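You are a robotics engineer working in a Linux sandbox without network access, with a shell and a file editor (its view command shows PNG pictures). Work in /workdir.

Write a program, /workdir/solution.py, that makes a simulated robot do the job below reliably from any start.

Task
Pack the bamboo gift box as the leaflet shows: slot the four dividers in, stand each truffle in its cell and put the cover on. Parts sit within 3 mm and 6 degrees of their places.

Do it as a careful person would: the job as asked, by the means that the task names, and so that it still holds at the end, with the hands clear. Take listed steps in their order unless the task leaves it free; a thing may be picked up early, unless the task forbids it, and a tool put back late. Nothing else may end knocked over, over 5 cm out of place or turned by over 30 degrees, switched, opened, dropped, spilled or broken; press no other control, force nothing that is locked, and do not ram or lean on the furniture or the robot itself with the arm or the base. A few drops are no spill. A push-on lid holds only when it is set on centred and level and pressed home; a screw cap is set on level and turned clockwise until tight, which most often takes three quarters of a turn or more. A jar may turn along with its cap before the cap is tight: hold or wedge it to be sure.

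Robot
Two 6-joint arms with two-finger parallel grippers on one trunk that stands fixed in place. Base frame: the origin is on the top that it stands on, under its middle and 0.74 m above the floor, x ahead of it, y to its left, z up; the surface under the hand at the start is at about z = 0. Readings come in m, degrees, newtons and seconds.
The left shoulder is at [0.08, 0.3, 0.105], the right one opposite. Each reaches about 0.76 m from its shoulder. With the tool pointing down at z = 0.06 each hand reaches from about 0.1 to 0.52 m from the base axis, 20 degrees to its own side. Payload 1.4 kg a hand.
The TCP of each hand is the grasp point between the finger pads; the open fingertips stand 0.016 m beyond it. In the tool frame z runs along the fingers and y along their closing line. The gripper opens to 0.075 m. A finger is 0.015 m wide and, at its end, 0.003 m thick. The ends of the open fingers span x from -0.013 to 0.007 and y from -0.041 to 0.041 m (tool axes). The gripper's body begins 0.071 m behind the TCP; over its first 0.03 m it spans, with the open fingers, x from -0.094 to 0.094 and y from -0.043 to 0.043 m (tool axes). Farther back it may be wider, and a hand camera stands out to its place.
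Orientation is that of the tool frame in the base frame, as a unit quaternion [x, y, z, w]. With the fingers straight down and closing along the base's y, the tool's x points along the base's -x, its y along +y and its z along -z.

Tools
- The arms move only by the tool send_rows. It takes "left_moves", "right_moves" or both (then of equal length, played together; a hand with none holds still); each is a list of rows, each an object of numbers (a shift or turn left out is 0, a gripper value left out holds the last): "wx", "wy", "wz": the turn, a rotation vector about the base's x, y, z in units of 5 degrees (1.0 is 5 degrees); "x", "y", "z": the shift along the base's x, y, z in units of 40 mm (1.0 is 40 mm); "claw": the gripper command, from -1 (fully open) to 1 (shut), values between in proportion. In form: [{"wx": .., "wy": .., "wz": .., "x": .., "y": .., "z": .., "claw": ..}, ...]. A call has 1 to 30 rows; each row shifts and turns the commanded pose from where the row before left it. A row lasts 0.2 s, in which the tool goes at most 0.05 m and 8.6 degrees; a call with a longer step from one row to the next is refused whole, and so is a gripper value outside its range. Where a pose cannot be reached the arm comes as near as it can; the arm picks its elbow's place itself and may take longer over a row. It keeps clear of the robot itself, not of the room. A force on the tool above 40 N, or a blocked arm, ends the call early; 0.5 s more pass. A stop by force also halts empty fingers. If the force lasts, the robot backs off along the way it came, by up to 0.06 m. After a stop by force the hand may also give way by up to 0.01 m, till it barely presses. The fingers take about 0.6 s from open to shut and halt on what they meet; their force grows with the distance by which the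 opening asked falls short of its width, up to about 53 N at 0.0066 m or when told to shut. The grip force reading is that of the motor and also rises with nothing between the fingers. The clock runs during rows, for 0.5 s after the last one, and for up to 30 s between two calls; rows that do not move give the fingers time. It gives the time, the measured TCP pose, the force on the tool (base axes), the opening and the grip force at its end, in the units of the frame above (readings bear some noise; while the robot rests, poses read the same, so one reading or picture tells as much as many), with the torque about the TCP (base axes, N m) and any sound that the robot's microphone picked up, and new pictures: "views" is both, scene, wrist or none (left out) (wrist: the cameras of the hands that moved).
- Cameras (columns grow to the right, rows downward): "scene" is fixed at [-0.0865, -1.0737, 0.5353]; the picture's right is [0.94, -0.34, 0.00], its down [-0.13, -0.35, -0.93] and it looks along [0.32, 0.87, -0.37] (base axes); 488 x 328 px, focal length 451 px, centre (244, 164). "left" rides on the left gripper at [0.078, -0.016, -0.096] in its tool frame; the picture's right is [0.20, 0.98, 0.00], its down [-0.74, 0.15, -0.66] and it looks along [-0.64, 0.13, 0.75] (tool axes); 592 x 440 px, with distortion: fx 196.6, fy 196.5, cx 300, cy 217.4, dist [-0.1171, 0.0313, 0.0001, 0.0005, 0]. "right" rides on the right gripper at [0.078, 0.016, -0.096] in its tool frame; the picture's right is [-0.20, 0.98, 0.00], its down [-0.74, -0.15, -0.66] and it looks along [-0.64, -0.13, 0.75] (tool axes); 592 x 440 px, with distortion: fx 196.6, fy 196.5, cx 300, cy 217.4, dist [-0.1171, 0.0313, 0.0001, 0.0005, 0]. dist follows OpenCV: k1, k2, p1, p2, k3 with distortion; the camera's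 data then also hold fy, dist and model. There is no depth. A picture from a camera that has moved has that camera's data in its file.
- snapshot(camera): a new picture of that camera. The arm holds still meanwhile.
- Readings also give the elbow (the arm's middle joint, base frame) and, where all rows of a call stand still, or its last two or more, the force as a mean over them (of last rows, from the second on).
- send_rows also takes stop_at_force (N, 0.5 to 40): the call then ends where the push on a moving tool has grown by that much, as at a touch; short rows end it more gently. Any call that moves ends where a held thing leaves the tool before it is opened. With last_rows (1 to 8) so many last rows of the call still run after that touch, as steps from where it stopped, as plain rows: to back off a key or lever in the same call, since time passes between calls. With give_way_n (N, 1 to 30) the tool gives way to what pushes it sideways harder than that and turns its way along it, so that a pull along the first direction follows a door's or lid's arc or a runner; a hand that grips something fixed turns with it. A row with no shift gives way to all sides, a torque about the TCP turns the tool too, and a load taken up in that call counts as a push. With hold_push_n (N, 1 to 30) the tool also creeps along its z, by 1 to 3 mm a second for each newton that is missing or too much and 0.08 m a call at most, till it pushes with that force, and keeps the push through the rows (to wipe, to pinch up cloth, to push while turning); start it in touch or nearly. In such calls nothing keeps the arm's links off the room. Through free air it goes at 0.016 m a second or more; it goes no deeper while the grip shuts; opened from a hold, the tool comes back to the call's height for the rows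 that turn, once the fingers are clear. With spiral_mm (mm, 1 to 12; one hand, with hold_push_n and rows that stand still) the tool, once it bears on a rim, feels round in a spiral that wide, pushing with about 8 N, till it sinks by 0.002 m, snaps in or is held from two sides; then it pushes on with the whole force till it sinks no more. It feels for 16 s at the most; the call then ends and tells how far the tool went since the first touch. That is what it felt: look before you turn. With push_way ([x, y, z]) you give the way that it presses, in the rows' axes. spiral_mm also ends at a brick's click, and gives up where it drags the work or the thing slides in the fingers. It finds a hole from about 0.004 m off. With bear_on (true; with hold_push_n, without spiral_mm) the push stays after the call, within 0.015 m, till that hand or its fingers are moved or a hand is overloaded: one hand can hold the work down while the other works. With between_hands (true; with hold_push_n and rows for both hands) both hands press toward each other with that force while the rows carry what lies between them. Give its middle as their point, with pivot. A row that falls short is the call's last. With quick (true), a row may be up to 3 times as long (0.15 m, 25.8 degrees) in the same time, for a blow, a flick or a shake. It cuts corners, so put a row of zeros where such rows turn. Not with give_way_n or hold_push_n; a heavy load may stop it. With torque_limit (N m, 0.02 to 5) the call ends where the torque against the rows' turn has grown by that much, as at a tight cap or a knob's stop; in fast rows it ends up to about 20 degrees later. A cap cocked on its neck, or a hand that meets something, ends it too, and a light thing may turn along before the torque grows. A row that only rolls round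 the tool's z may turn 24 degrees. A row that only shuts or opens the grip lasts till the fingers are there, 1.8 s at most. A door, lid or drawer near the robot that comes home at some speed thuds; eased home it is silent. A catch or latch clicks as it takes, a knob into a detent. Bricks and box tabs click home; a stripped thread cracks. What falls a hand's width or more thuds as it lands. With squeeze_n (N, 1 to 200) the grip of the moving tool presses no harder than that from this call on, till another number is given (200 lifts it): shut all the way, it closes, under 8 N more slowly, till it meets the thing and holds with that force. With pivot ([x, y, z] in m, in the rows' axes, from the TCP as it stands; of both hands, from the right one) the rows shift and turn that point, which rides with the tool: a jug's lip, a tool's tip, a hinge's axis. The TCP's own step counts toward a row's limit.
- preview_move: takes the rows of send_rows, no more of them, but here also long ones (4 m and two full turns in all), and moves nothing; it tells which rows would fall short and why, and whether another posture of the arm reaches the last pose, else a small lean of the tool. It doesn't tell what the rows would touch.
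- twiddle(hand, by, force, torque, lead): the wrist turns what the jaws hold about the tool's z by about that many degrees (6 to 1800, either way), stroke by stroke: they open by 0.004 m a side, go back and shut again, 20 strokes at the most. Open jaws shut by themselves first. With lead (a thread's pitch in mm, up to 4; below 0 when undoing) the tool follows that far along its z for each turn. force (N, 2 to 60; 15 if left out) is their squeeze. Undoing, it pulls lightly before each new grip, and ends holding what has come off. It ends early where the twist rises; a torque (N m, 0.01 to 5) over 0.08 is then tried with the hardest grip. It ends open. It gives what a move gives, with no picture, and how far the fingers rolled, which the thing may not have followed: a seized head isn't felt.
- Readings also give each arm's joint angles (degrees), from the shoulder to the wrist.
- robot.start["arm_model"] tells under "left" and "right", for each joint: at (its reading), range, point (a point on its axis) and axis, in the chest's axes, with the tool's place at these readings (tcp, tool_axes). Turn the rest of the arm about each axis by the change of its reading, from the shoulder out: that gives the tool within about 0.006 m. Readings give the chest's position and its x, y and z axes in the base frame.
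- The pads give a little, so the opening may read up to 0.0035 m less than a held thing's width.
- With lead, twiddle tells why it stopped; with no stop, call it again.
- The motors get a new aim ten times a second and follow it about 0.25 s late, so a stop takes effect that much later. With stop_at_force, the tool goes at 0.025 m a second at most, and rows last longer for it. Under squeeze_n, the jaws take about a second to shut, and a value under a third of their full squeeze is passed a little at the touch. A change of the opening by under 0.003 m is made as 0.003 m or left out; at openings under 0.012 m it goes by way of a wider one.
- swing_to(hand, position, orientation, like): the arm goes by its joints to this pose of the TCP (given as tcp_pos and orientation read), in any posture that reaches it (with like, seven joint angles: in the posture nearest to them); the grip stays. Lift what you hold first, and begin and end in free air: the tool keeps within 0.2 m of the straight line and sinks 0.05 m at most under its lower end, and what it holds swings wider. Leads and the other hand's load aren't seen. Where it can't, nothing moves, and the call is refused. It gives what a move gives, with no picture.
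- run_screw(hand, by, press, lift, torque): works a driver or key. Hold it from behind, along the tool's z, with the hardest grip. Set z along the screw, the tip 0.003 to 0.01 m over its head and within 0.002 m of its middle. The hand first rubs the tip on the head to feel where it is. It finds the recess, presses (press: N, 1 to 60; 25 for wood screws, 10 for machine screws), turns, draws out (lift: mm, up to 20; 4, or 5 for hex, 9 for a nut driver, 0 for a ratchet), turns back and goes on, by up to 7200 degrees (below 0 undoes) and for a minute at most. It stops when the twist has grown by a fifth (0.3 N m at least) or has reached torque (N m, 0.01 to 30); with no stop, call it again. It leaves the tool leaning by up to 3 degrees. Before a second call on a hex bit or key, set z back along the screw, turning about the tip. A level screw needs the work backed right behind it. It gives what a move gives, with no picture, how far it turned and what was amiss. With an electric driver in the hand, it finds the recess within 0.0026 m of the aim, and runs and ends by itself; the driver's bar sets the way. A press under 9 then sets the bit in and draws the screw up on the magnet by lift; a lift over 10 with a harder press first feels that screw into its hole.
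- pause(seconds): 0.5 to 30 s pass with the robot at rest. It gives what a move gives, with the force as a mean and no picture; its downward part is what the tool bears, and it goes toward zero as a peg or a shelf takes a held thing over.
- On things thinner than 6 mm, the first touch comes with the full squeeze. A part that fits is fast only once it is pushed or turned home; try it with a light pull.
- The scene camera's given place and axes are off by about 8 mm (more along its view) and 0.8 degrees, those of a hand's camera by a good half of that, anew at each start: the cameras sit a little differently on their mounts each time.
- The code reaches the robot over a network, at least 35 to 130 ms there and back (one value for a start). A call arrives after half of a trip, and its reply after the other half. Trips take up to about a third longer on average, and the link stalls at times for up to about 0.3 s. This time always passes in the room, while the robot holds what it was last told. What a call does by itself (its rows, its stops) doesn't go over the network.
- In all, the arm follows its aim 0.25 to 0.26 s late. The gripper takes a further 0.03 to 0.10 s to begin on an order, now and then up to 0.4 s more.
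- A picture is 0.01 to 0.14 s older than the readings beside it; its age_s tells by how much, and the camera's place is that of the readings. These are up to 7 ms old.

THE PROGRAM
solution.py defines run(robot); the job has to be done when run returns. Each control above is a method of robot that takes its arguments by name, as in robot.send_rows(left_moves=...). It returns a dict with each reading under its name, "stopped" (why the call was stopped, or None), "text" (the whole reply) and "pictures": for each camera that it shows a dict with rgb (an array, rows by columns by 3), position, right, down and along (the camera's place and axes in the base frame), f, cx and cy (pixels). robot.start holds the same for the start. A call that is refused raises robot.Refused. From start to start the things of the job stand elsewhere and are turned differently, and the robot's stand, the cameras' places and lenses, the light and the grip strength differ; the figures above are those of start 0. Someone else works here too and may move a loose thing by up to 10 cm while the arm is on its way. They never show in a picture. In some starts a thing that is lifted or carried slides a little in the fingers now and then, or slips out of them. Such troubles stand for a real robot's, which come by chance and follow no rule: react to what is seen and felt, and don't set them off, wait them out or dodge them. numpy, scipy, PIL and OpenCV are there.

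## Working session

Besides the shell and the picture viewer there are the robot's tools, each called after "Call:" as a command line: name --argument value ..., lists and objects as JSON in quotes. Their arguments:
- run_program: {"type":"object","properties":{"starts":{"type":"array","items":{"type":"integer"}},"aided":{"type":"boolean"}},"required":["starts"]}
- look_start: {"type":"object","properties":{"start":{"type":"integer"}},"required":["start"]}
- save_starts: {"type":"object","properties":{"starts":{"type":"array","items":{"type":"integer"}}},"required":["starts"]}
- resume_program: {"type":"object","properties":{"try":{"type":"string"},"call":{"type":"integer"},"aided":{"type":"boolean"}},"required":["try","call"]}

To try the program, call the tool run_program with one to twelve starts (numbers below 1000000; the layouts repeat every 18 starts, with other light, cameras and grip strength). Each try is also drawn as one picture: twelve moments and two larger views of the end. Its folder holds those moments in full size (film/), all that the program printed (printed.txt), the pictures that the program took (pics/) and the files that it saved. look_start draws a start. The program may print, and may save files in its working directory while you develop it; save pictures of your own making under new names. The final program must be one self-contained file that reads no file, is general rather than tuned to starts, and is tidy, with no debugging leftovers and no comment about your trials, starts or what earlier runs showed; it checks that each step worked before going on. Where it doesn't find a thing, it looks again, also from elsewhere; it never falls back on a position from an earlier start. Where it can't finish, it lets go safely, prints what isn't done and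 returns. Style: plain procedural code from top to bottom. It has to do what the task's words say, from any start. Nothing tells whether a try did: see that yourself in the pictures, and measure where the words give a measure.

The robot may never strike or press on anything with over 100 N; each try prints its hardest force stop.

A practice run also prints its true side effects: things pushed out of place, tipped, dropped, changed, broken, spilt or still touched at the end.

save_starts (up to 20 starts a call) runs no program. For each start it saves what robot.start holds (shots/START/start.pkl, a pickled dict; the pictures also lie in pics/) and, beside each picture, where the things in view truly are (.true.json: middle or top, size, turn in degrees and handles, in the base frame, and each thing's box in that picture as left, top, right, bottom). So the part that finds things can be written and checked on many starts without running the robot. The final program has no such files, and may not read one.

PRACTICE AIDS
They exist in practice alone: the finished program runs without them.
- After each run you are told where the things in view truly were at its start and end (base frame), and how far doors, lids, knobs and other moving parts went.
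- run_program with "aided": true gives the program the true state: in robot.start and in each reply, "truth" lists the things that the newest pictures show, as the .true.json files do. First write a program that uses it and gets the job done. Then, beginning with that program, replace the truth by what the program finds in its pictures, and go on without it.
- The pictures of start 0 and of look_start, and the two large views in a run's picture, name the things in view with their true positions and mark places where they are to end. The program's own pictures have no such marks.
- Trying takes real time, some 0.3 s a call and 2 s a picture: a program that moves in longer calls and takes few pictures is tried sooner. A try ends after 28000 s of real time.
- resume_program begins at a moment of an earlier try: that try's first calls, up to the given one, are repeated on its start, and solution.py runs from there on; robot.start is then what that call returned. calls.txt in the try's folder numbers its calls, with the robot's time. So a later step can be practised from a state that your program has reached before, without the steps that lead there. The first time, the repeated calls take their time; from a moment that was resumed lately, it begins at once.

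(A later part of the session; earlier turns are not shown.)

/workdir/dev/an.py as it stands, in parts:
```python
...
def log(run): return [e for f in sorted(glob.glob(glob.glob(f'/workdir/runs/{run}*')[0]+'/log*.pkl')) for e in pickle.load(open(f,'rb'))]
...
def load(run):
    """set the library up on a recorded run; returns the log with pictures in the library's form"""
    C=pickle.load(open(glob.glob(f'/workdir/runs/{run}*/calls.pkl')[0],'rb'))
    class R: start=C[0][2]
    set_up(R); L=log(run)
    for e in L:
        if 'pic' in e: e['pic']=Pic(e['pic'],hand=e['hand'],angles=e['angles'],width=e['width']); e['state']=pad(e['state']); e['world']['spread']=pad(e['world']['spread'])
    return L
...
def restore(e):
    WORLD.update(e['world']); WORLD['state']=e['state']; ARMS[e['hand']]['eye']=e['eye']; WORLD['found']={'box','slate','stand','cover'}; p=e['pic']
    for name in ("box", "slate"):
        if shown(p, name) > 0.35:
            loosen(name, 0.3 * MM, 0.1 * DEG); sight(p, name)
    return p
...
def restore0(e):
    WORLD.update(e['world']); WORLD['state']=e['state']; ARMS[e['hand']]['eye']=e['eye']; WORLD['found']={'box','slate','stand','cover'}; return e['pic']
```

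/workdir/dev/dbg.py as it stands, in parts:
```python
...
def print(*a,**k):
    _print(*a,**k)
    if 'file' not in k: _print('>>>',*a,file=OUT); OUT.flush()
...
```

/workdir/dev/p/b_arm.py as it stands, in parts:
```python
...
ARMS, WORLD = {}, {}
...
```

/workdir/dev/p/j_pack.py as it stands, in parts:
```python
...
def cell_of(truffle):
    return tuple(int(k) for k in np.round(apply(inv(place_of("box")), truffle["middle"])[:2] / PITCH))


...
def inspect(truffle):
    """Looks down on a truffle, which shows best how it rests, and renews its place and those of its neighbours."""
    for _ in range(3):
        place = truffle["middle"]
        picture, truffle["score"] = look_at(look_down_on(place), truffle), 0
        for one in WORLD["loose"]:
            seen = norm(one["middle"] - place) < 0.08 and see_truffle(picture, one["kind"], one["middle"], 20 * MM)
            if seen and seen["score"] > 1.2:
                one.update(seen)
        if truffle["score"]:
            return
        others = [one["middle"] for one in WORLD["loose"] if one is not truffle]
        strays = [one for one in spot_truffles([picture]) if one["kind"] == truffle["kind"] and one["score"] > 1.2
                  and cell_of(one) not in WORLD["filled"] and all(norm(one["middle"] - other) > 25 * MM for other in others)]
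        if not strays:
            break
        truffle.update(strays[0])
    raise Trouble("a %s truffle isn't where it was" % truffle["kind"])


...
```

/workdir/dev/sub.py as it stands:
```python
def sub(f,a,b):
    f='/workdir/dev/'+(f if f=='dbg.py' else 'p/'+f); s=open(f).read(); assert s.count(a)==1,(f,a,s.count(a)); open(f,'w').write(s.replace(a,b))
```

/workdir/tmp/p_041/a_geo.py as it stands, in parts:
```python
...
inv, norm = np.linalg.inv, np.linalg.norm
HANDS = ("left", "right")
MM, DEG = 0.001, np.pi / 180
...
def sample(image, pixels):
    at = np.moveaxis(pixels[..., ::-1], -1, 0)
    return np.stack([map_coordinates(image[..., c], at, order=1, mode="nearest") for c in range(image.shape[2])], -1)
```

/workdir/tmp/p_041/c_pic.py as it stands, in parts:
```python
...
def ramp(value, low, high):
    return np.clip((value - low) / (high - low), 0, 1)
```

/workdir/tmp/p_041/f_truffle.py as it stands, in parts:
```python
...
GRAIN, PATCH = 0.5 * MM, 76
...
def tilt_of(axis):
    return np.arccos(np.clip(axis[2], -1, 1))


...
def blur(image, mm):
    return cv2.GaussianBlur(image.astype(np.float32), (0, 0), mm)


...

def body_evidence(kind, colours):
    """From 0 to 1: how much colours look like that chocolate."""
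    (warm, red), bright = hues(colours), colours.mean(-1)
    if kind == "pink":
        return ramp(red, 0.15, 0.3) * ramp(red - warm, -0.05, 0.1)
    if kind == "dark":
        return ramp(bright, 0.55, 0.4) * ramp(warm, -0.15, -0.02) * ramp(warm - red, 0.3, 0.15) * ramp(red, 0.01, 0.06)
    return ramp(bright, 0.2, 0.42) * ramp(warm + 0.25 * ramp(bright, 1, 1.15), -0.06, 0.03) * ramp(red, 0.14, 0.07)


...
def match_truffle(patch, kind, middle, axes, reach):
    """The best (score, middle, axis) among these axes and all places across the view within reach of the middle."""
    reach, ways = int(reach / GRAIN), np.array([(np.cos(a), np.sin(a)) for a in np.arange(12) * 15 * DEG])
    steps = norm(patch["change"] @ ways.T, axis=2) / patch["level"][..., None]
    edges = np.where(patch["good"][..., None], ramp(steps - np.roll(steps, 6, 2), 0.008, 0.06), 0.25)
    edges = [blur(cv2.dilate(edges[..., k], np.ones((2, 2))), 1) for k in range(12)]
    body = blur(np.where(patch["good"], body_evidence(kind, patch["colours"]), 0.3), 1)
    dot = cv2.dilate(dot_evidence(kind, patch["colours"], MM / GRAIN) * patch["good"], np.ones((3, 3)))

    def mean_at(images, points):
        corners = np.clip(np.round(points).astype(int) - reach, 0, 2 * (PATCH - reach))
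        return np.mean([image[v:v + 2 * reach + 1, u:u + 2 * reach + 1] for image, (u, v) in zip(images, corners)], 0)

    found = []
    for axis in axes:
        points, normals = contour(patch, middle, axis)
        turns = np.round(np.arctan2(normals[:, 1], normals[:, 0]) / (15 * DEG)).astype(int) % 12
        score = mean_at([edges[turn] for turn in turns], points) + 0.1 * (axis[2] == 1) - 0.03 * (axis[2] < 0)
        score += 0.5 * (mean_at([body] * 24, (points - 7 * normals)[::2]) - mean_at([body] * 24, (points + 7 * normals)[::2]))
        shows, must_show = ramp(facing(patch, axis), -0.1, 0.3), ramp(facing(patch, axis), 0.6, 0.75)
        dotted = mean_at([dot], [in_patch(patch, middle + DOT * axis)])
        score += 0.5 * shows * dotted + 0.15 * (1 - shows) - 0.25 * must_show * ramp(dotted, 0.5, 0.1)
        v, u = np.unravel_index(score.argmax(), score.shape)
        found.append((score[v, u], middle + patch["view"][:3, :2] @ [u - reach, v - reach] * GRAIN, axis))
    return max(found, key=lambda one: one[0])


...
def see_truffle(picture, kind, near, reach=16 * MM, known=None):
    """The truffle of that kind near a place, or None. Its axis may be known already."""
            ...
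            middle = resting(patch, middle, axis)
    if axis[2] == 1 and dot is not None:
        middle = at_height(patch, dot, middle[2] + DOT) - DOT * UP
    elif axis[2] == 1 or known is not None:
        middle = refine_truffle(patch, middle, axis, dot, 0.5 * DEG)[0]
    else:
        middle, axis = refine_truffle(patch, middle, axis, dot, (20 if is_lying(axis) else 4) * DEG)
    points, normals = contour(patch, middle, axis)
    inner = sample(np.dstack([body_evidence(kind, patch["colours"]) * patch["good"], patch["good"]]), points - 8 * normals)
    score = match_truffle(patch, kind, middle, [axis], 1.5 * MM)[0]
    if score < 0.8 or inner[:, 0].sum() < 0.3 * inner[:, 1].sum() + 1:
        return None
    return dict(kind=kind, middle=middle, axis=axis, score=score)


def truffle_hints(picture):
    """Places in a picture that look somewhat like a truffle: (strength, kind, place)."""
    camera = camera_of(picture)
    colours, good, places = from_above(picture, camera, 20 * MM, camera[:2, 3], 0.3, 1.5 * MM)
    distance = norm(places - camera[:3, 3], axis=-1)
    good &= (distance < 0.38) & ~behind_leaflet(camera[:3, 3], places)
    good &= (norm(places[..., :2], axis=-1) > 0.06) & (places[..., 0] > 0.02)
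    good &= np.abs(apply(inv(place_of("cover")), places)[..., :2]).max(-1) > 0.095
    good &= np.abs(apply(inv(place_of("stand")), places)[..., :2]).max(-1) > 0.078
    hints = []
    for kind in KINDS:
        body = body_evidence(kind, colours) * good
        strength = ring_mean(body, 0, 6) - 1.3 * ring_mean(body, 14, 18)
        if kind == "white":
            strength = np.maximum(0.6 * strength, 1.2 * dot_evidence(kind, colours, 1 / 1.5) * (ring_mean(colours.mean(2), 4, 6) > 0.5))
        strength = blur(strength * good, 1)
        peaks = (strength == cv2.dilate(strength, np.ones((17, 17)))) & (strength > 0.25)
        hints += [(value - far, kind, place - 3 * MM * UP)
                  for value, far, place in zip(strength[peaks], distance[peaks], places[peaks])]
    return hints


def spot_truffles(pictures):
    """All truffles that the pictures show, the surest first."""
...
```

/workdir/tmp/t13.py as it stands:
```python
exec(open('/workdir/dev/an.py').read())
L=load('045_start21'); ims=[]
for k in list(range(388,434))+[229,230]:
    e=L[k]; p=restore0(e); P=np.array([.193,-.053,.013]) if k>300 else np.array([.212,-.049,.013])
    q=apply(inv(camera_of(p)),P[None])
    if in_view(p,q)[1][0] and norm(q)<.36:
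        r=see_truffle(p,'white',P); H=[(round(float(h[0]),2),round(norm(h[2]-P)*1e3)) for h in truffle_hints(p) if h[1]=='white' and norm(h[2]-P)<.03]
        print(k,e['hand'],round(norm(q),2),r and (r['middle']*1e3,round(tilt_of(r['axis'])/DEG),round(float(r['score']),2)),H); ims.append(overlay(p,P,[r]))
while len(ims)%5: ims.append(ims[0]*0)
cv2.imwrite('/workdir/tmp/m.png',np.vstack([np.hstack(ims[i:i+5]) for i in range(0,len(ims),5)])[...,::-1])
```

```bash
cd /workdir/dev; cp -r p ../tmp/p_045; cat > /tmp/ed.py <<'EOF'
from sub import sub
sub('f_truffle.py', '''def body_evidence(kind, colours):
    """From 0 to 1: how much colours look like that chocolate."""
''', '''def body_evidence(kind, colours, per_mm):
    """From 0 to 1: how much each place looks like that chocolate; the white one is a little creamier than the table round it."""
''')
sub('f_truffle.py', '''    return ramp(bright, 0.2, 0.42) * ramp(warm + 0.25 * ramp(bright, 1, 1.15), -0.06, 0.03) * ramp(red, 0.14, 0.07)
''', '''    pale = ramp(bright, 0.2, 0.42) * ramp(warm + 0.25 * ramp(bright, 1, 1.15), -0.06, 0.03) * ramp(red, 0.14, 0.07)
    cream = np.where(pale > 0.1, np.log(bright + 0.03) + 3 * warm, -0.4)
    return pale * (0.3 + 0.7 * ramp(blur(cream, per_mm) - cv2.blur(cream, (int(60 * per_mm),) * 2), 0.01, 0.13))
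''')
sub('f_truffle.py', '''body_evidence(kind, patch["colours"]), 0.3)''', '''body_evidence(kind, patch["colours"], MM / GRAIN), 0.3)''')
sub('f_truffle.py', '''    inner = sample(np.dstack([body_evidence(kind, patch["colours"]) * patch["good"], patch["good"]]), points - 8 * normals)
''', '''    body = body_evidence(kind, patch["colours"], MM / GRAIN) * patch["good"]
    inner = sample(np.dstack([body, patch["good"]]), points - 8 * normals)
''')
sub('f_truffle.py', '''body_evidence(kind, colours) * good''', '''body_evidence(kind, colours, 1 / 1.5) * good''')
sub('j_pack.py', '''            if seen and seen["score"] > 1.2:
''', '''            if seen and seen["score"] > 1.2 and cell_of(seen) not in WORLD["filled"]:
''')
EOF
PYTHONPATH=. python /tmp/ed.py; cd ..; python tmp/t13.py; cat > tmp/t15.py <<'EOF'
exec(open('/workdir/dev/an.py').read())
new={k:globals()[k] for k in('body_evidence','match_truffle','see_truffle','truffle_hints')}
exec(open('/workdir/tmp/p_045/f_truffle.py').read()); old={k:globals()[k] for k in new}
for run in sys.argv[1:]:
    L=load(run); n=[k for k,e in enumerate(L) if not e['tag'].startswith('survey')][0]; ref=L[n]
    W=np.array([s[3]['middle'] for e in L for s in e.get('seen',[]) if s[0]=='see_again' and s[1]=='white' and s[3]]+[o['middle'] for o in ref['world']['loose'] if o['kind']=='white'])
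    out=[]
    for v in (old,new):
        globals().update(v); restore0(ref)
        for h in HANDS: ARMS[h]['eye']=[e for e in L if e['hand']==h][-1]['eye']
        F=[o for o in spot_truffles([e['pic'] for e in L[:n]]) if o['kind']=='white']
        ok=[norm((W-o['middle'])[:,:2],axis=1).min()<.015 for o in F]
        out.append('true %s false %s'%([round(float(o['score']),2) for o,k in zip(F,ok) if k],[round(float(o['score']),2) for o,k in zip(F,ok) if not k][:4]))
    d=[];miss=0
    for e in L:
        for who,kind,near,r in e.get('seen',[]):
            if kind=='white' and r and who=='inspect' and r['score']>1.2:
                q=see_truffle(restore(e),kind,near,.02)
                if q is None or abs(tilt_of(q['axis'])-tilt_of(r['axis']))>.1: miss+=1
                else: d.append((q['score']-r['score'],norm(q['middle']-r['middle'])*1e3))
    d=np.array(d); print(run,' -> '.join(out),'| miss',miss,'dscore %.2f..%.2f dpos %.1f'%(d[:,0].min(),d[:,0].max(),d[:,1].max()),flush=True)
EOF
(python tmp/t15.py 043_start25 043_start30 043_start9 043_start27 044_start19 044_start24 045_start18 > tmp/o1.txt 2>&1 &  python tmp/t15.py 045_start26 045_start20 041_start12 041_start13 041_start14 041_start15 041_start16 041_start17 > tmp/o2.txt 2>&1; wait); cat tmp/o1.txt tmp/o2.txt
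```

```text
390 left 0.24 (array([192.3, -53.5,  13. ]), 89, 1.31) [(0.11, 5)]
392 left 0.35 (array([189.7, -51.4,  13. ]), 83, 1.23) [(-0.0, 10)]
398 right 0.27 (array([192.1, -54.2,  13. ]), 82, 1.13) [(0.07, 14)]
399 right 0.28 (array([189. , -52.9,  13. ]), 92, 1.07) [(0.17, 8)]
405 left 0.22 (array([192.6, -54.2,  13. ]), 88, 1.3) [(0.18, 4)]
407 left 0.34 (array([189.3, -52. ,  13. ]), 83, 1.16) [(-0.02, 10)]
414 right 0.28 (array([189. , -54.2,  13. ]), 93, 1.18) [(0.17, 9)]
420 left 0.26 (array([192.9, -53.4,  13. ]), 89, 1.04) [(0.08, 7)]
421 left 0.33 (array([190.1, -52.3,  13. ]), 108, 0.95) [(0.05, 10)]
429 right 0.29 (array([189.6, -51.1,  13. ]), 136, 1.05) [(0.13, 9)]
229 right 0.19 (array([209.6, -49.6,  13. ]), 89, 1.38) [(0.21, 8)]
043_start25 true [2.01, 1.77, 1.65, 1.56] false [1.07] -> true [1.93, 1.9, 1.88, 1.72] false [1.1] | miss 0 dscore -0.02..0.26 dpos 0.1
043_start30 true [1.65, 1.54, 1.5, 1.18] false [1.04, 1.03, 1.0] -> true [1.76, 1.67, 1.66, 1.14] false [1.03] | miss 0 dscore -0.15..0.19 dpos 0.2
043_start9 true [1.65, 1.58, 1.53, 1.45] false [1.06, 1.03] -> true [1.81, 1.81, 1.62, 1.57] false [1.07] | miss 0 dscore -0.01..0.13 dpos 0.6
043_start27 true [1.68, 1.61, 1.5, 1.49] false [1.02] -> true [1.93, 1.73, 1.64, 1.64] false [] | miss 0 dscore -0.02..0.26 dpos 0.7
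044_start19 true [2.1, 1.56, 1.55, 1.54] false [1.04] -> true [2.1, 1.91, 1.7, 1.61] false [] | miss 0 dscore -0.02..0.28 dpos 0.4
044_start24 true [2.06, 2.0, 1.8, 1.59] false [1.2, 1.11, 1.09] -> true [1.98, 1.95, 1.91, 1.67] false [] | miss 0 dscore -0.01..0.23 dpos 0.5
045_start18 true [1.61, 1.59, 1.58, 1.47] false [1.07, 1.06, 1.06, 1.01] -> true [1.83, 1.83, 1.69, 1.6] false [1.01] | miss 0 dscore -0.00..0.29 dpos 0.0
045_start26 true [1.66, 1.62, 1.54, 1.47] false [] -> true [1.94, 1.82, 1.72, 1.55] false [] | miss 0 dscore -0.03..0.22 dpos 0.7
045_start20 true [1.93, 1.6, 1.46, 1.02] false [1.02] -> true [2.02, 1.92, 1.69, 1.2] false [] | miss 0 dscore -0.07..0.27 dpos 0.8
041_start12 true [1.68, 1.55, 1.54, 1.48] false [1.06, 1.04] -> true [1.82, 1.69, 1.6, 1.56] false [] | miss 0 dscore 0.00..0.28 dpos 1.1
041_start13 true [1.73, 1.61, 1.57, 1.51] false [1.01] -> true [1.92, 1.76, 1.64, 1.53] false [1.03] | miss 0 dscore -0.00..0.22 dpos 0.3
041_start14 true [1.66, 1.61, 1.6, 1.36] false [1.16, 1.15, 1.12, 1.03] -> true [1.93, 1.91, 1.76, 1.55] false [1.18, 1.12, 1.08, 1.02] | miss 0 dscore 0.10..0.28 dpos 0.0
041_start15 true [2.1, 1.67, 1.46, 1.43] false [] -> true [2.1, 1.82, 1.53, 1.52] false [] | miss 0 dscore -0.01..0.18 dpos 0.5
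041_start16 true [1.83, 1.72, 1.52, 1.42] false [] -> true [1.9, 1.74, 1.73, 1.53] false [] | miss 0 dscore -0.07..0.18 dpos 0.6
041_start17 true [1.75, 1.6, 1.53, 1.52] false [1.02] -> true [1.96, 1.87, 1.69, 1.61] false [] | miss 0 dscore 0.07..0.27 dpos 0.0
```

```bash
cd /workdir; for r in 045_start20 045_start26; do grep -vE 'track n|swing|close_in|rise |see_in_cell' runs/$r/trace.txt | awk '/inspect/{ins=$0} /see_again/{sa=$0} /pick_truffle/{p2=p1; p1=$0} /grip/{g=$0} /INJECT/{inj=NR} />>> Starting.*(truffle|met)/{ if (NR>inj+1) print $0 "\n" ins "\n" sa "\n" p1 "\n" g}' | cut -c1-140; done
```

```text
>>> Starting a step afresh, as the truffle isn't between the fingers
   inspect dark pic84 [277.4  77.4  21. ] d[ 0.3 -4.9  0. ] tilt 92 s1.47
   see_again dark pic88 None
t456.3 c368 pick_truffle right x1 to [288.4  65.9  65.2] miss [-2.8 -1.2 -2.   0.2 -0.1 -0.1] F[0.1, -0.1, -2.3] w22.4/0.1  
t454.9 c367 grip right 24 -> 22.8 force 1.8
>>> Starting a step afresh, as the truffle isn't between the fingers
   inspect dark pic165 [245.8  18.1  21. ] d[ 0.3 -2.4 -0. ] tilt 82 s1.38
   see_again dark pic171 [247.   16.8  21. ] d[ 0.1 -0.7  0. ] tilt 82 s1.35
t880.6 c774 pick_truffle left x1 to [252.2  20.2  62.7] miss [ 8.9  2.4 -6.  -0.4  2.2 -0.8] F[0.1, 1.2, -2.8] w28.6/2.2  
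t879.3 c773 grip left 26 -> 28.9 force 4.2
>>> Starting a step afresh, as the truffle isn't between the fingers
   inspect dark pic188 [274.2   4.2  21.1] d[ 1.9 -2.9  0. ] tilt 97 s1.61
   see_again dark pic192 None
t989.4 c843 pick_truffle left x1 to [268.4  13.2  61.6] miss [ 0.3  1.2  0.  -0.3  0.1 -0.1] F[-0.4, 0.2, -3.1] w27.4/0.2  
t987.5 c842 grip left 27 -> 28.7 force 2.5
>>> Starting a step afresh, as the truffle isn't between the fingers
   inspect white pic312 [313.6  31.7  22. ] d[ 0.5 -0.3  0. ] tilt 0 s1.99
   see_again dark pic316 [317.3 -34.8  22. ] d[-0.  0. -0.] tilt 0 s1.50
t1549.1 c1307 pick_truffle right x3 to [317.5 -34.2  43.5] miss [-0.5  0.8  0.6 -0.  -0.1 -0.1] F[3.6, 4.1, 8.1] w31.5/0.1  
t1639.5 c1389 grip right 28 -> 27.7 force 0.0
>>> Starting a step afresh, as the truffle isn't between the fingers
   inspect white pic332 [312.9  30.9  22. ] d[-2.1  0.   0. ] tilt 0 s1.39
   see_again white pic338 [240.5  44.7  22. ] d[-0.7  0.8  0. ] tilt 0 s1.44
t1759.6 c1480 pick_truffle left x1 to [244.6  47.1  63.8] miss [ 9.9 -4.6 -7.1  0.9  3.2 -0.4] F[1.4, -0.8, -2.5] w25.5/0.0  
t1758.2 c1479 grip left 26 -> 25.7 force 1.7
>>> Starting a step afresh, as the left hand met something
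   inspect white pic375 None
   see_again white pic378 [242.   37.9  22. ] d[-0.4  0.1  0. ] tilt 0 s1.78
t1969.8 c1651 pick_truffle left x1 to [243.   41.2  35.5] miss [-2.5 -0.7  6.   0.1  0.   0.2] F[1.9, -3.7, 18.0] w30.9/0.0  
t1961.5 c1642 grip left 31 -> 30.9 force 0.0
>>> Starting a step afresh, as a white truffle has moved
   inspect white pic161 [337.6 213.6  22. ] d[-10.   11.5   0. ] tilt 0 s1.88
   see_again white pic163 [339.2 186.   22. ] d[  0.9 -27.9  -0. ] tilt 0 s1.45
t866.2 c664 pick_truffle left x2 to [337.1 220.5  62.6] miss [-0.1 -0.7 -0.1  0.1  0.3  0.2] F[2.6, -1.4, 1.0] w31.0/0.0  
t862.4 c660 grip left 31 -> 31.0 force 0.1
>>> Starting a step afresh, as a white truffle has moved
   inspect white pic164 [343.5 210.2  22. ] d[ 5.3 -3.5  0. ] tilt 0 s1.92
   see_again white pic166 [342.9 227.6  22. ] d[-1.4 17.5 -0. ] tilt 0 s1.51
t880.3 c675 pick_truffle left x1 to [344.8 208.   63.2] miss [ 0.5 -0.2  0.5 -0.  -0.1  0. ] F[-0.1, -0.1, 0.2] w31.0/0.1  
t877.8 c672 grip left 31 -> 31.0 force 0.1
>>> Starting a step afresh, as a white truffle has moved
   inspect white pic182 [348.8 207.6  22. ] d[-10.5 -24.2  -0. ] tilt 0 s1.91
   see_again white pic184 [354.9 211.6  22. ] d[ 6.2  4.9 -0. ] tilt 0 s1.71
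t951.2 c718 pick_truffle left x1 to [349.1 208.4  63.5] miss [ 0.7  0.5  0.6 -0.2  0.1  0. ] F[-0.8, 1.8, 1.4] w31.0/0.1  
t948.3 c715 grip left 31 -> 31.0 force 0.1
>>> Starting a step afresh, as the truffle isn't between the fingers
   inspect white pic201 [349.2 210.1  22. ] d[1.4 2.5 0. ] tilt 0 s1.91
   see_again white pic205 [357.8 209.6  22. ] d[ 8.4  0.5 -0. ] tilt 0 s1.58
t1034.9 c772 pick_truffle left x1 to [349.4 210.3  72.1] miss [-1.2  0.1 -1.2  0.1 -0.5 -0.1] F[2.8, -0.9, -1.5] w25.3/0.1  
t1033.0 c771 grip left 27 -> 28.0 force 2.0
>>> Starting a step afresh, as a white truffle has moved
   inspect white pic221 [351.8 210.2  22. ] d[-11.2 -25.9  -0. ] tilt 0 s1.95
   see_again white pic223 [358.7 214.2  22. ] d[6.7 4.6 0. ] tilt 0 s1.77
t1121.7 c826 pick_truffle left x1 to [352.2 211.3  63.5] miss [ 0.4 -0.1  1.  -0.2  0.   0. ] F[0.1, 0.3, 2.0] w31.0/0.0  
t1119.0 c823 grip left 31 -> 31.0 force 0.0
```

```bash
cd /workdir/dev; cat mk; ./mk; wc -l ../solution.py; ls ../runs | tail -5
```

```text
#!/bin/sh
cd /workdir/dev; python build.py $(ls p | sed 's/.py//' | grep -v '^z' | paste -sd,) "$@"
1835 ../solution.py
044_start24
045_start18
045_start20
045_start21
045_start26
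```

```bash
cd /workdir; sed -n 1,520p solution.py
```

```text
import cv2
import numpy as np
from scipy.ndimage import gaussian_filter1d, map_coordinates, maximum_filter1d
from scipy.optimize import least_squares
from scipy.spatial.transform import Rotation

inv, norm = np.linalg.inv, np.linalg.norm
HANDS = ("left", "right")
MM, DEG = 0.001, np.pi / 180


class Trouble(Exception):
    """A step that can't be carried through."""


# ---------------------------------------------------------------- poses and cameras

def twist(x):
    """The 4 x 4 pose for a shift and a rotation vector; also for a list of them."""
    x = np.asarray(x, float)
    pose = np.zeros(x.shape[:-1] + (4, 4))
    pose[..., :3, :3] = Rotation.from_rotvec(x[..., 3:]).as_matrix()
    pose[..., :3, 3], pose[..., 3, 3] = x[..., :3], 1
    return pose


def untwist(pose):
    return np.concatenate([pose[..., :3, 3], Rotation.from_matrix(pose[..., :3, :3]).as_rotvec()], -1)


def shift(x=0.0, y=0.0, z=0.0, yaw=0.0):
    return twist([x, y, z, 0, 0, yaw])


def frame(axes, position):
    return twist(np.r_[position, Rotation.from_matrix(np.transpose(axes)).as_rotvec()])


def pointing(position, yaw, lean=0.0):
    """A tool pose with the fingers down; they lean toward the direction yaw, away from the camera."""
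    return shift(*position, yaw) @ twist([0, 0, 0, 0, np.pi - lean, 0])


def apply(pose, points):
    return np.asarray(points) @ pose[:3, :3].T + pose[:3, 3]


def adjoint(pose):
    turn = pose[:3, :3]
    return np.block([[turn, np.cross(pose[:3, 3], turn.T).T], [np.zeros((3, 3)), turn]])


def yaw_of(pose):
    return np.arctan2(pose[1, 0], pose[0, 0])


def wrap(angle, period=2 * np.pi):
    return (angle + period / 2) % period - period / 2


def project(picture, points):
    """Pixels of points that are given in the camera's frame."""
    depth = np.maximum(points[..., 2], MM)
    x, y = points[..., 0] / depth, points[..., 1] / depth
    k1, k2, p1, p2, k3 = picture["dist"]
    r = np.minimum(x * x + y * y, 6)
    gain = 1 + r * (k1 + r * (k2 + r * k3))
    return np.stack([picture["cx"] + picture["f"] * (x * gain + 2 * p1 * x * y + p2 * (r + 2 * x * x)),
                     picture["cy"] + picture["fy"] * (y * gain + 2 * p2 * x * y + p1 * (r + 2 * y * y))], -1)


def rays(picture, pixels):
    """Unit directions through pixels, in the camera's frame."""
    lens = np.array([[picture["f"], 0, picture["cx"]], [0, picture["fy"], picture["cy"]], [0, 0, 1]])
    flat = cv2.undistortPointsIter(np.reshape(pixels, (-1, 1, 2)).astype(float), lens,
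                                   np.array(picture["dist"], float), None, None, (3, 50, 1e-9))[:, 0]
    way = np.c_[flat, np.ones(len(flat))]
    return way / norm(way, axis=1, keepdims=True)


def sample(image, pixels):
    at = np.moveaxis(pixels[..., ::-1], -1, 0)
    return np.stack([map_coordinates(image[..., c], at, order=1, mode="nearest") for c in range(image.shape[2])], -1)


# ---------------------------------------------------------------- arms and their errors
# One Kalman filter holds how each link of each arm truly sits, and where the larger things lie on the table.

JOINTS = [0, 1, 3, 4, 5, 6]
ERRORS = {"left": slice(0, 48), "right": slice(48, 96)}
PLACES = {"box": slice(96, 102), "stand": slice(102, 108), "cover": slice(108, 114), "slate": slice(114, 120)}
SIZE = 120
PLAY = np.r_[[0.6 * MM] * 3, [0.2 * DEG] * 3]
FRICTION = np.array([0.05, 0.1, 0.1, 0.5, 0.3, 0.5]) * DEG
LEAST_BEND = 12 * DEG
ARMS, WORLD = {}, {}


def tool_reading(reply, hand):
    return twist(np.r_[reply[hand + "_tcp_pos"], Rotation.from_quat(reply[hand + "_orientation"]).as_rotvec()])


def camera_reading(picture):
    return frame([picture["right"], picture["down"], picture["along"]], picture["position"])


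def set_up(robot):
    WORLD.update(robot=robot, state=np.zeros(SIZE), spread=np.zeros((SIZE, SIZE)), found=set(),
                 leaflet=leaflet_at(0.42, 0.05, 0), waiting=list(STAND_SLOTS), slotted=0, filled=set(), checked=set(),
                 loose=[], failed=[], taken=None, cover="off")
    for hand in HANDS:
        model, start = robot.start["arm_model"][hand], robot.start
        points = np.add(model["point"], start["chest position"])[JOINTS]
        axes = np.array(model["axis"])[JOINTS]
        mount = inv(tool_reading(start, hand)) @ camera_reading(start["pictures"][hand])
        ARMS[hand] = dict(
            base=points[0], steps=[shift(*step) for step in np.diff(points, axis=0, prepend=0)],
            axes=axes / norm(axes, axis=1, keepdims=True),
            tool=frame(model["tool_axes"], np.add(model["tcp"], start["chest position"]) - points[-1]),
            zero=np.array(model["at"]), limits=(np.array(model["range"]) - np.c_[model["at"]])[JOINTS] * DEG,
            mount=mount, eye=mount, aim=np.zeros(6), sag=np.zeros(6), astray=False)
        upper, lower = np.diff(points[1:4], axis=0)
        ARMS[hand]["limits"][2, 0] = LEAST_BEND - np.arccos(upper @ lower / norm(upper) / norm(lower))
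        doubt(hand, 1)
    note(robot.start)


def doubt(hand, share):
    """Allows for errors in all the links of an arm, of that share of their usual size."""
    sigma = np.tile(np.r_[[4 * MM] * 3, [0.02] * 3], (8, 1))
    sigma[0], sigma[3, 4], sigma[5, 5] = np.r_[[12 * MM] * 3, [0.01] * 3], 0.07, 0.05
    sigma[6], sigma[7] = np.r_[[5 * MM] * 3, [0.007] * 3], PLAY
    WORLD["spread"][ERRORS[hand], ERRORS[hand]] += np.diag(share * sigma.ravel()) ** 2


def note(reply):
    """Takes over a reply's readings."""
    WORLD["reply"] = reply
    for hand, arm in ARMS.items():
        roughly = (reply[hand + "_joint angles"] - arm["zero"])[JOINTS] * DEG
        arm["angles"] = solve(hand, tool_reading(reply, hand), true=False, angles=roughly)[0][0]
        arm["width"], arm["force"] = reply[hand + "_grip_width"], reply[hand + "_gripper_force"]
    return reply


def links(hand, angles=None, true=True):
    """Frames of the six joints, the camera (twice) and the tool: as they truly lie, or as they are read."""
    arm = ARMS[hand]
    angles = arm["angles"] if angles is None else angles
    errors = twist(WORLD["state"][ERRORS[hand]].reshape(8, 6) * true)
    pose, frames = np.tile(np.eye(4), angles.shape[:-1] + (1, 1)), []
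    for j in range(6):
        frames.append(pose @ arm["steps"][j] @ errors[j])
        pose = frames[-1] @ twist(angles[..., j, None] * np.r_[0, 0, 0, arm["axes"][j]])
    camera = pose @ arm["tool"] @ arm["mount"] @ errors[6] @ errors[7]
    return frames + [camera, camera, camera @ inv(arm["eye" if true else "mount"])]


def tool_pose(hand):
    return links(hand)[-1]


def solve(hand, goals, true=True, angles=None):
    """Joint angles for tool poses, and how far each set stays within the joints' ranges (below 0: out of reach)."""
    arm, goals = ARMS[hand], np.reshape(goals, (-1, 4, 4))
    if angles is None:
        angles = np.zeros((len(goals), 6))
        wrist = goals[:, :3, 3] - 0.15 * goals[:, :3, 2] - arm["base"]
        angles[:, 0] = np.arctan2(wrist[:, 1], wrist[:, 0]) * arm["axes"][0, 2]
        angles[:, 5] = wrap(np.arctan2(-goals[:, 0, 1], goals[:, 1, 1]) - angles[:, 0] * arm["axes"][0, 2])
        angles[:, 5] *= arm["axes"][5, 2]
    angles = np.array(angles, ndmin=2)
    for _ in range(30):
        frames = links(hand, angles, true)
        tool = frames[-1]
        miss = np.c_[(goals - tool)[:, :3, 3], untwist(goals @ inv(tool))[:, 3:]]
        if np.abs(miss).max() < 1e-5:
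            break
        axes = np.stack([frames[j][:, :3, :3] @ arm["axes"][j] for j in range(6)], 1)
        levers = np.stack([(tool - frames[j])[:, :3, 3] for j in range(6)], 1)
        slope = np.concatenate([np.cross(axes, levers), axes], 2)
        step = np.linalg.solve(slope @ slope.transpose(0, 2, 1) + 1e-5 * np.eye(6), slope @ miss[..., None])[..., 0]
        angles = wrap(angles + step / np.maximum(1, np.abs(step).max(1, keepdims=True) / 0.4))
    margin = np.minimum(angles - arm["limits"][:, 0], arm["limits"][:, 1] - angles).min(1)
    return angles, np.where(np.abs(miss).max(1) < MM, margin, -1)


def place_of(name):
    *rest, yaw = WORLD["state"][PLACES[name]]
    return twist(rest + [0]) @ shift(yaw=yaw)


def loosen(name, distance, angle):
    """Allows for a thing having been moved. All lie flat on the table, but for a cover that has slipped from the fingers."""
    height, tilt = np.minimum((distance, angle), (12 * MM, 5 * DEG)) * (name == "cover" and WORLD["cover"] != "off")
    WORLD["spread"][PLACES[name], PLACES[name]] += np.diag([distance, distance, height, tilt, tilt, angle]) ** 2


def camera_of(picture):
    return links(picture["hand"], picture["angles"])[7]


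def expect(picture, name):
    """A thing's pose as the picture should show it, and how that depends on the filter's state."""
    frames, place = links(picture["hand"], picture["angles"]), place_of(name)
    slope = np.zeros((6, SIZE))
    slope[:, ERRORS[picture["hand"]]] = np.hstack([-adjoint(inv(place) @ link) for link in frames[:8]])
    slope[:, PLACES[name]] = adjoint(inv(place) @ shift(*place[:3, 3]))
    return inv(frames[7]) @ place, slope


def renew_play(hand):
    """The last of an arm's errors is the play of its joints, which is new after each move."""
    play = slice(ERRORS[hand].stop - 6, ERRORS[hand].stop)
    WORLD["state"][play] = WORLD["spread"][play] = WORLD["spread"][:, play] = 0
    WORLD["spread"][play, play] = np.diag(PLAY ** 2)


def is_surprising(picture, name, seen, weight):
    expected, slope = expect(picture, name)
    miss = untwist(inv(expected) @ seen)
    return miss @ inv(slope @ WORLD["spread"] @ slope.T + inv(weight + np.eye(6))) @ miss > 25


def learn(picture, name, seen, weight):
    """Corrects the filter by a thing's pose as a picture shows it."""
    before, spread = WORLD["state"], WORLD["spread"]
    noise = inv(weight + np.eye(6))
    for _ in range(3):
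        expected, slope = expect(picture, name)
        gain = spread @ slope.T @ inv(slope @ spread @ slope.T + noise)
        WORLD["state"] = before + gain @ (untwist(inv(expected) @ seen) + slope @ (WORLD["state"] - before))
    keep = np.eye(SIZE) - gain @ slope
    WORLD["spread"] = keep @ spread @ keep.T + gain @ noise @ gain.T


# ---------------------------------------------------------------- moving

def bearing_of(hand, point):
    x, y = point[:2] - ARMS[hand]["base"][:2]
    return np.arctan2(y, x)


def eased(hand, goal):
    """The pose, leaned outward as far as the arm needs in order to reach it."""
    bearing = bearing_of(hand, goal[:3, 3])
    leans = np.outer(np.arange(0, 50, 3) * DEG, [0, 0, 0, np.sin(bearing), -np.cos(bearing), 0])
    goals = shift(*goal[:3, 3]) @ twist(leans) @ shift(*-goal[:3, 3]) @ goal
    return goals[np.argmax(solve(hand, goals)[1] > 3 * DEG)]


def in_range(hand, angles):
    return np.clip(angles, *(ARMS[hand]["limits"] + [DEG, -DEG]).T)


def way_to(hand, start, end, stride):
    """Tool poses from one posture to another, as they are read; the way curves round the arm's base."""
    poses, base = links(hand, np.linspace(start, end, 41), true=False)[-1], ARMS[hand]["base"]
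    x, y, z = (poses[[0, -1], :3, 3] - base).T
    radius, bearing, height = np.linspace(*np.c_[np.hypot(x, y), np.arctan2(y, x), z], 41).T
    places = base + np.c_[radius * np.cos(bearing), radius * np.sin(bearing), height]
    steps = np.c_[norm(np.diff(places, axis=0), axis=1) / stride,
                  norm(untwist(poses[1:] @ inv(poses[:-1]))[:, 3:], axis=1) / (6 * DEG)]
    shares = np.linspace(0, 1, int(40 * steps.max()) + 2)[1:]
    angles = start + np.outer(shares, end - start)
    poses = links(hand, angles, true=False)[-1]
    poses[:, :3, 3] = np.transpose([np.interp(shares * 40, np.arange(41), column) for column in places.T])
    angles, margins = solve(hand, poses, False, angles)
    poses[margins > -1] = links(hand, in_range(hand, angles), true=False)[-1][margins > -1]
    return poses


def rows_along(poses):
    steps = np.c_[np.diff(poses[:, :3, 3], axis=0) / (40 * MM), untwist(poses[1:] @ inv(poses[:-1]))[:, 3:] / (5 * DEG)]
    return [dict(zip(("x", "y", "z", "wx", "wy", "wz"), map(float, step))) for step in steps]


def send(hand, rows, **options):
    for first in range(0, len(rows), 30):
        reply = note(WORLD["robot"].send_rows(**{hand + "_moves": rows[first:first + 30]}, **options))
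        if reply["stopped"]:
            break
    return reply


def presses(hand):
    return WORLD["reply"][hand + "_wrist_force"][2] > 11


def step_to(hand, goal, stride):
    """One pass toward a true tool pose. Each joint is led on by as much as its weight and friction hold it back.
    After a pass that was cut short, the next one shows where the robot's own aim has got to."""
    arm = ARMS[hand]
    (end,), (margin,) = solve(hand, goal)
    if margin < 0:
        raise Trouble("a pose is out of the %s arm's reach" % hand)
    lead = in_range(hand, end + arm["sag"] + FRICTION * np.tanh((end - arm["angles"]) / (0.2 * DEG))) - end
    poses = way_to(hand, arm["angles"] + lead, end + lead, stride)
    aim = links(hand, arm["aim"], true=False)[-1]
    if norm(arm["aim"] - arm["angles"] - lead) > 2.2 * DEG:
        poses = np.concatenate([way_to(hand, arm["aim"], arm["angles"] + lead, 20 * MM), poses])
    reply = send(hand, rows_along(np.concatenate([[aim], poses])) + [{"x": 0.0}])
    if reply["stopped"] or "out of reach" in reply["text"]:
        arm.update(aim=arm["angles"] + arm["sag"], astray=True)
    elif presses(hand):
        arm.update(aim=end + lead)
    elif arm["astray"]:
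        arm.update(aim=arm["angles"] + lead, astray=False)
    else:
        arm.update(aim=end + lead, sag=arm["sag"] + 0.5 * np.clip(end - arm["angles"], -0.5 * DEG, 0.5 * DEG))
    return reply


def off_by(hand, goal):
    """How far the tool is from a pose; a turn counts about as much as it moves the end of a divider."""
    miss = untwist(inv(tool_pose(hand)) @ goal)
    return max(norm(miss[:2]), abs(miss[2]) / 1.5, 0.06 * norm(miss[3:]))


def move(hand, goal, within=1.0, stride=35 * MM):
    """Moves to a true tool pose, and corrects up to four times till the tool is that near it. False if it is stopped."""
    for count in range(5):
        stopped = step_to(hand, goal, stride)["stopped"]
        if stopped and "left the tool" not in stopped:
            return False
        if count > 0 if ARMS[hand]["astray"] else off_by(hand, goal) < within or presses(hand):
            break
    return True


def grip(hand, width, **options):
    send(hand, [{"claw": float(1 - width / (37.5 * MM))}], **options)


# ---------------------------------------------------------------- pictures

# Corners of a finger (y from its pad outward) and of the gripper's body, in the tool's frame.
FINGER = np.array([(x, y, z) for xs, thick, z in (((-7, 6), 3, 16), ((-22, 6), 8, 1), ((-45, 6), 17, -24),
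                                                   ((-65, 6), 29, -46), ((-65, 6), 29, -70))
                   for x in xs for y in (0, thick)]) * MM
BODY = np.array([(x, y, z) for x in (-60, 7) for y in (-50, 50) for z in (-61, -90)]) * MM
FINGERTIPS = np.array([[6, -39, 16], [6, 39, 16]]) * MM


def fingers(width, corners=FINGER):
    return [(corners + [0, width / 2, 0]) * [1, side, 1] for side in (-1, 1)]


def look(hand):
    """A picture from the hand's camera, with the posture it was taken in; "image" is in units of the table's colour."""
    picture, arm = dict(WORLD["robot"].snapshot(camera=hand)["pictures"][hand]), ARMS[hand]
    arm["angles"] = solve(hand, camera_reading(picture) @ inv(arm["mount"]), False, arm["angles"])[0][0]
    renew_play(hand)
    picture.update(hand=hand, angles=arm["angles"], width=arm["width"])
    return prepare(picture)


def prepare(picture):
    some = picture["rgb"][:220:3, ::3].reshape(-1, 3) + 1.0
    warmth = np.log(some[:, 0] / some[:, 2])
    table = (some.min(1) > 80) & (some.max(1) < 252) & (np.abs(warmth - 0.17) < 0.22)
    picture["image"] = (picture["rgb"] / np.median(some[table] if table.sum() > 50 else some, 0)).astype(np.float32)
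    mask_hand(picture)
    return picture


def mask_hand(picture):
    """Marks the pixels that the hand itself fills."""
    mask, to_camera = np.zeros(picture["rgb"].shape[:2], np.uint8), inv(ARMS[picture["hand"]]["eye"])
    for part in fingers(picture["width"]) + [BODY]:
        for first in range(0, len(part) - 4, 4) if len(part) > 8 else (0,):
            corners = project(picture, apply(to_camera, part[first:first + 8]))
            cv2.fillConvexPoly(mask, cv2.convexHull(corners.round().astype(np.int32)), 1)
    mask[330:] = 1
    picture["mask"] = cv2.dilate(mask, np.ones((7, 7))) > 0


def find_fingertips(pictures):
    """Measures where the camera sits on the hand, from the open fingertips, which are dark in all its pictures."""
    arm, picture = ARMS[pictures[0]["hand"]], pictures[0]
    grey = np.percentile([one["rgb"].mean(2) for one in pictures], 75, axis=0).astype(np.float32)
    tips = []
    for u, v in project(picture, apply(inv(arm["mount"]), FINGERTIPS)).astype(int):
        patch = cv2.resize(grey[v - 28:v + 36, u - 26:u + 26], None, fx=6, fy=6, interpolation=cv2.INTER_CUBIC)
        labels = cv2.connectedComponents((patch < np.percentile(patch, (3, 70)).mean()).astype(np.uint8))[1]
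        rows, columns = np.nonzero(labels == np.bincount(labels[-1], labels[-1] > 0).argmax())
        tips.append([(columns[rows < rows.min() + 9].mean() - 2.5) / 6 + u - 26, (rows.min() - 3) / 6 + v - 28])
    offset = least_squares(lambda x: (project(picture, apply(inv(shift(*x) @ arm["mount"]), FINGERTIPS)) - tips).ravel(),
                           np.zeros(3)).x
    arm["eye"] = shift(*offset) @ arm["mount"]
    for one in pictures:
        mask_hand(one)


def in_view(picture, points):
    """Pixels of points in the camera's frame, and whether each lies in the picture and clear of the hand."""
    pixels, size = project(picture, points), np.array(picture["mask"].shape[::-1])
    good = (points[..., 2] > 0.03) & (norm(points[..., :2], axis=-1) < 2 * points[..., 2])
    good &= (np.abs(pixels - size / 2) < size / 2 - 3).all(-1)
    good[good] = ~picture["mask"][pixels[good][:, 1].astype(int), pixels[good][:, 0].astype(int)]
    return pixels, good


def from_above(picture, camera, height, middle, half, cell):
    """The picture laid flat at that height: colours, what is in view, and the cells' places (rows along y)."""
    steps = np.arange(-round(half / cell), round(half / cell) + 1) * cell
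    places = np.stack([*np.meshgrid(middle[0] + steps, middle[1] + steps), np.full((len(steps),) * 2, height)], -1)
    pixels, good = in_view(picture, apply(inv(camera), places))
    return cv2.remap(picture["image"], pixels.astype(np.float32), None, cv2.INTER_LINEAR), good, places


def hues(colours):
    """How much warmer than the table colours are (red over blue), and how much redder (red over green)."""
    logs = np.log(np.maximum(colours, 0) + 0.03)
    return logs[..., 0] - logs[..., 2], logs[..., 0] - logs[..., 1]


def ramp(value, low, high):
    return np.clip((value - low) / (high - low), 0, 1)


# ---------------------------------------------------------------- seeing things with straight edges
# Such a thing is a list of blocks (low corner, high corner, material); its pose is fitted to the edges in a picture.

TABLE, WOOD, STRIP, GOLD, SLOT, STONE, OTHER = range(7)
SHADES = np.array([[1, 1, 1], [1, 1, 1], [0.95, 0.7, 0.5], [0.5, 0.32, 0.18], [1.15, 1.08, 0.95], [0.66, 0.59, 0.44],
                   [0.72, 0.56, 0.2], [0.6, 0.46, 0.15], [0.35, 0.22, 0.12], [0.35, 0.22, 0.12],
                   [0.55, 0.62, 0.74], [0.25, 0.28, 0.33], [0, 0, 0], [0, 0, 0]])
FLOOR, RIM, PITCH = 8 * MM, 26 * MM, 49 * MM
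STRIP_HALF, STRIP_HEIGHT = 75.5 * MM, 18 * MM
STAND_SLOTS, STAND_TOP = np.array([-54, -18, 18, 54]) * MM, 30 * MM
COVER_TOP, SLATE_TOP, SLATE_HALF = 40 * MM, 6 * MM, 95 * MM


def block(x, y, z, material):
    """Ranges are in mm."""
    return np.r_[np.transpose([x, y, z]).ravel() * MM, material]


def turned(blocks, quarters):
    """The blocks, turned about z by each of these numbers of quarter turns."""
    result = []
    for turn in (shift(yaw=q * np.pi / 2).round() for q in quarters):
        for one in blocks:
            corners = apply(turn, one[:6].reshape(2, 3))
            result.append(np.r_[corners.min(0), corners.max(0), one[6]])
    return result


def strip_block(y, bottom):
    return block((-75, 75), (y / MM - 1.5, y / MM + 1.5), (bottom / MM, bottom / MM + 18.02), STRIP)


BOX = [block((-88, 88), (-88, 88), (0, 8), WOOD)] + turned(
    [block((72, 80), (-80, 80), (8, 26), WOOD)]
    + [block((71.99, 76), (y - 3.8, y + 3.8), (24, 26.01), SLOT) for y in (-24.5, 24.5)], range(4))
STAND = turned([block((43, 57), (-68, 68), (0, 19), WOOD)], (0, 2)) + [block((-43, 43), (-6, 6), (0, 6), WOOD)]
COVER = turned([block((79.4, 84), (-84, 84), (37.2, 40), GOLD)], range(4))
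SLATE = [block((-95, 95), (-95, 95), (0, 6), STONE)]


def cast(blocks, eye, ways):
    """What rays meet: the face's row in SHADES, and its distance."""
    ways = np.where(np.abs(ways) < 1e-9, 1e-9, ways)[:, None]
    one, other = (blocks[:, :3] - eye) / ways, (blocks[:, 3:6] - eye) / ways
    near = np.minimum(one, other)
    distance = near.max(2)
    distance[(distance > np.maximum(one, other).min(2)) | (distance < 0)] = 9
    first = np.arange(len(ways)), distance.argmin(1)
    face = 2 * blocks[first[1], 6].astype(int) + (near[first].argmax(1) < 2)
    return np.where(distance[first] < 9, face, TABLE), distance[first]


def outline(blocks, gap=4 * MM):
    """Points along all edges of the blocks, and the edges' directions."""
    points, ways = [], []
    for one in blocks[blocks[:, 6] != OTHER]:
        for axis in range(3):
            count, u, v = round((one[axis + 3] - one[axis]) / gap), (axis + 1) % 3, (axis + 2) % 3
            for i, j in ((0, 0), (0, 3), (3, 0), (3, 3)):
                edge = np.zeros((count, 3))
                edge[:, axis] = np.interp(np.arange(count) + 0.5, (0, count), one[[axis, axis + 3]])
                edge[:, u], edge[:, v] = one[u + i], one[v + j]
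                points.append(edge)
                ways.append(np.tile(np.eye(3)[axis], (count, 1)))
    return np.vstack(points), np.vstack(ways)


def tones(colours):
    """Brightness and warmth."""
    return np.stack([colours.mean(-1), 2 * (colours[..., 0] - colours[..., 2])], -1)


def visible_edges(picture, pose, blocks, edges):
    """The edge points that should show, with their pixels, normals and the step in tone across them."""
    pixels, good = in_view(picture, apply(pose, edges[0]))
    points, ways, pixels = edges[0][good], edges[1][good], pixels[good]
    if not len(points):
        return points, pixels, pixels, pixels
    along = project(picture, apply(pose, points + ways * 1e-4)) - pixels
    length = norm(along, axis=1)
    normals, eye = along[:, ::-1] * [-1, 1] / length[:, None], inv(pose)[:3, 3]
    faces, distances = np.array([cast(blocks, eye, rays(picture, pixels + normals * side) @ pose[:3, :3])
                                 for side in (-1.6, -0.1, 0.1, 1.6)]).transpose(1, 0, 2)
    faces = faces.astype(int)
    steps = tones(SHADES[faces[2]]) - tones(SHADES[faces[1]])
    good = (norm(steps, axis=1) > 0.1) & (distances[1:3].min(0) > norm(points - eye, axis=1) - 2 * MM)
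    good &= (length > 0.04) & (faces[0] == faces[1]) & (faces[2] == faces[3]) & (faces.max(0) < 2 * OTHER)
    return points[good], pixels[good], normals[good], steps[good]


def edge_slopes(picture, pose, points, normals):
    """How far edge points move along their normals for a twist of the pose."""
    pixels = project(picture, apply(pose, points))
    return np.stack([((project(picture, apply(pose @ nudge, points)) - pixels) * normals).sum(1) * 1e5
                     for nudge in twist(np.eye(6) * 1e-5)], 1)


def edge_profiles(picture, pixels, normals, steps, offsets):
    """Along each normal: the strength of the expected step, and how much it looks like that step (0 to 1)."""
```

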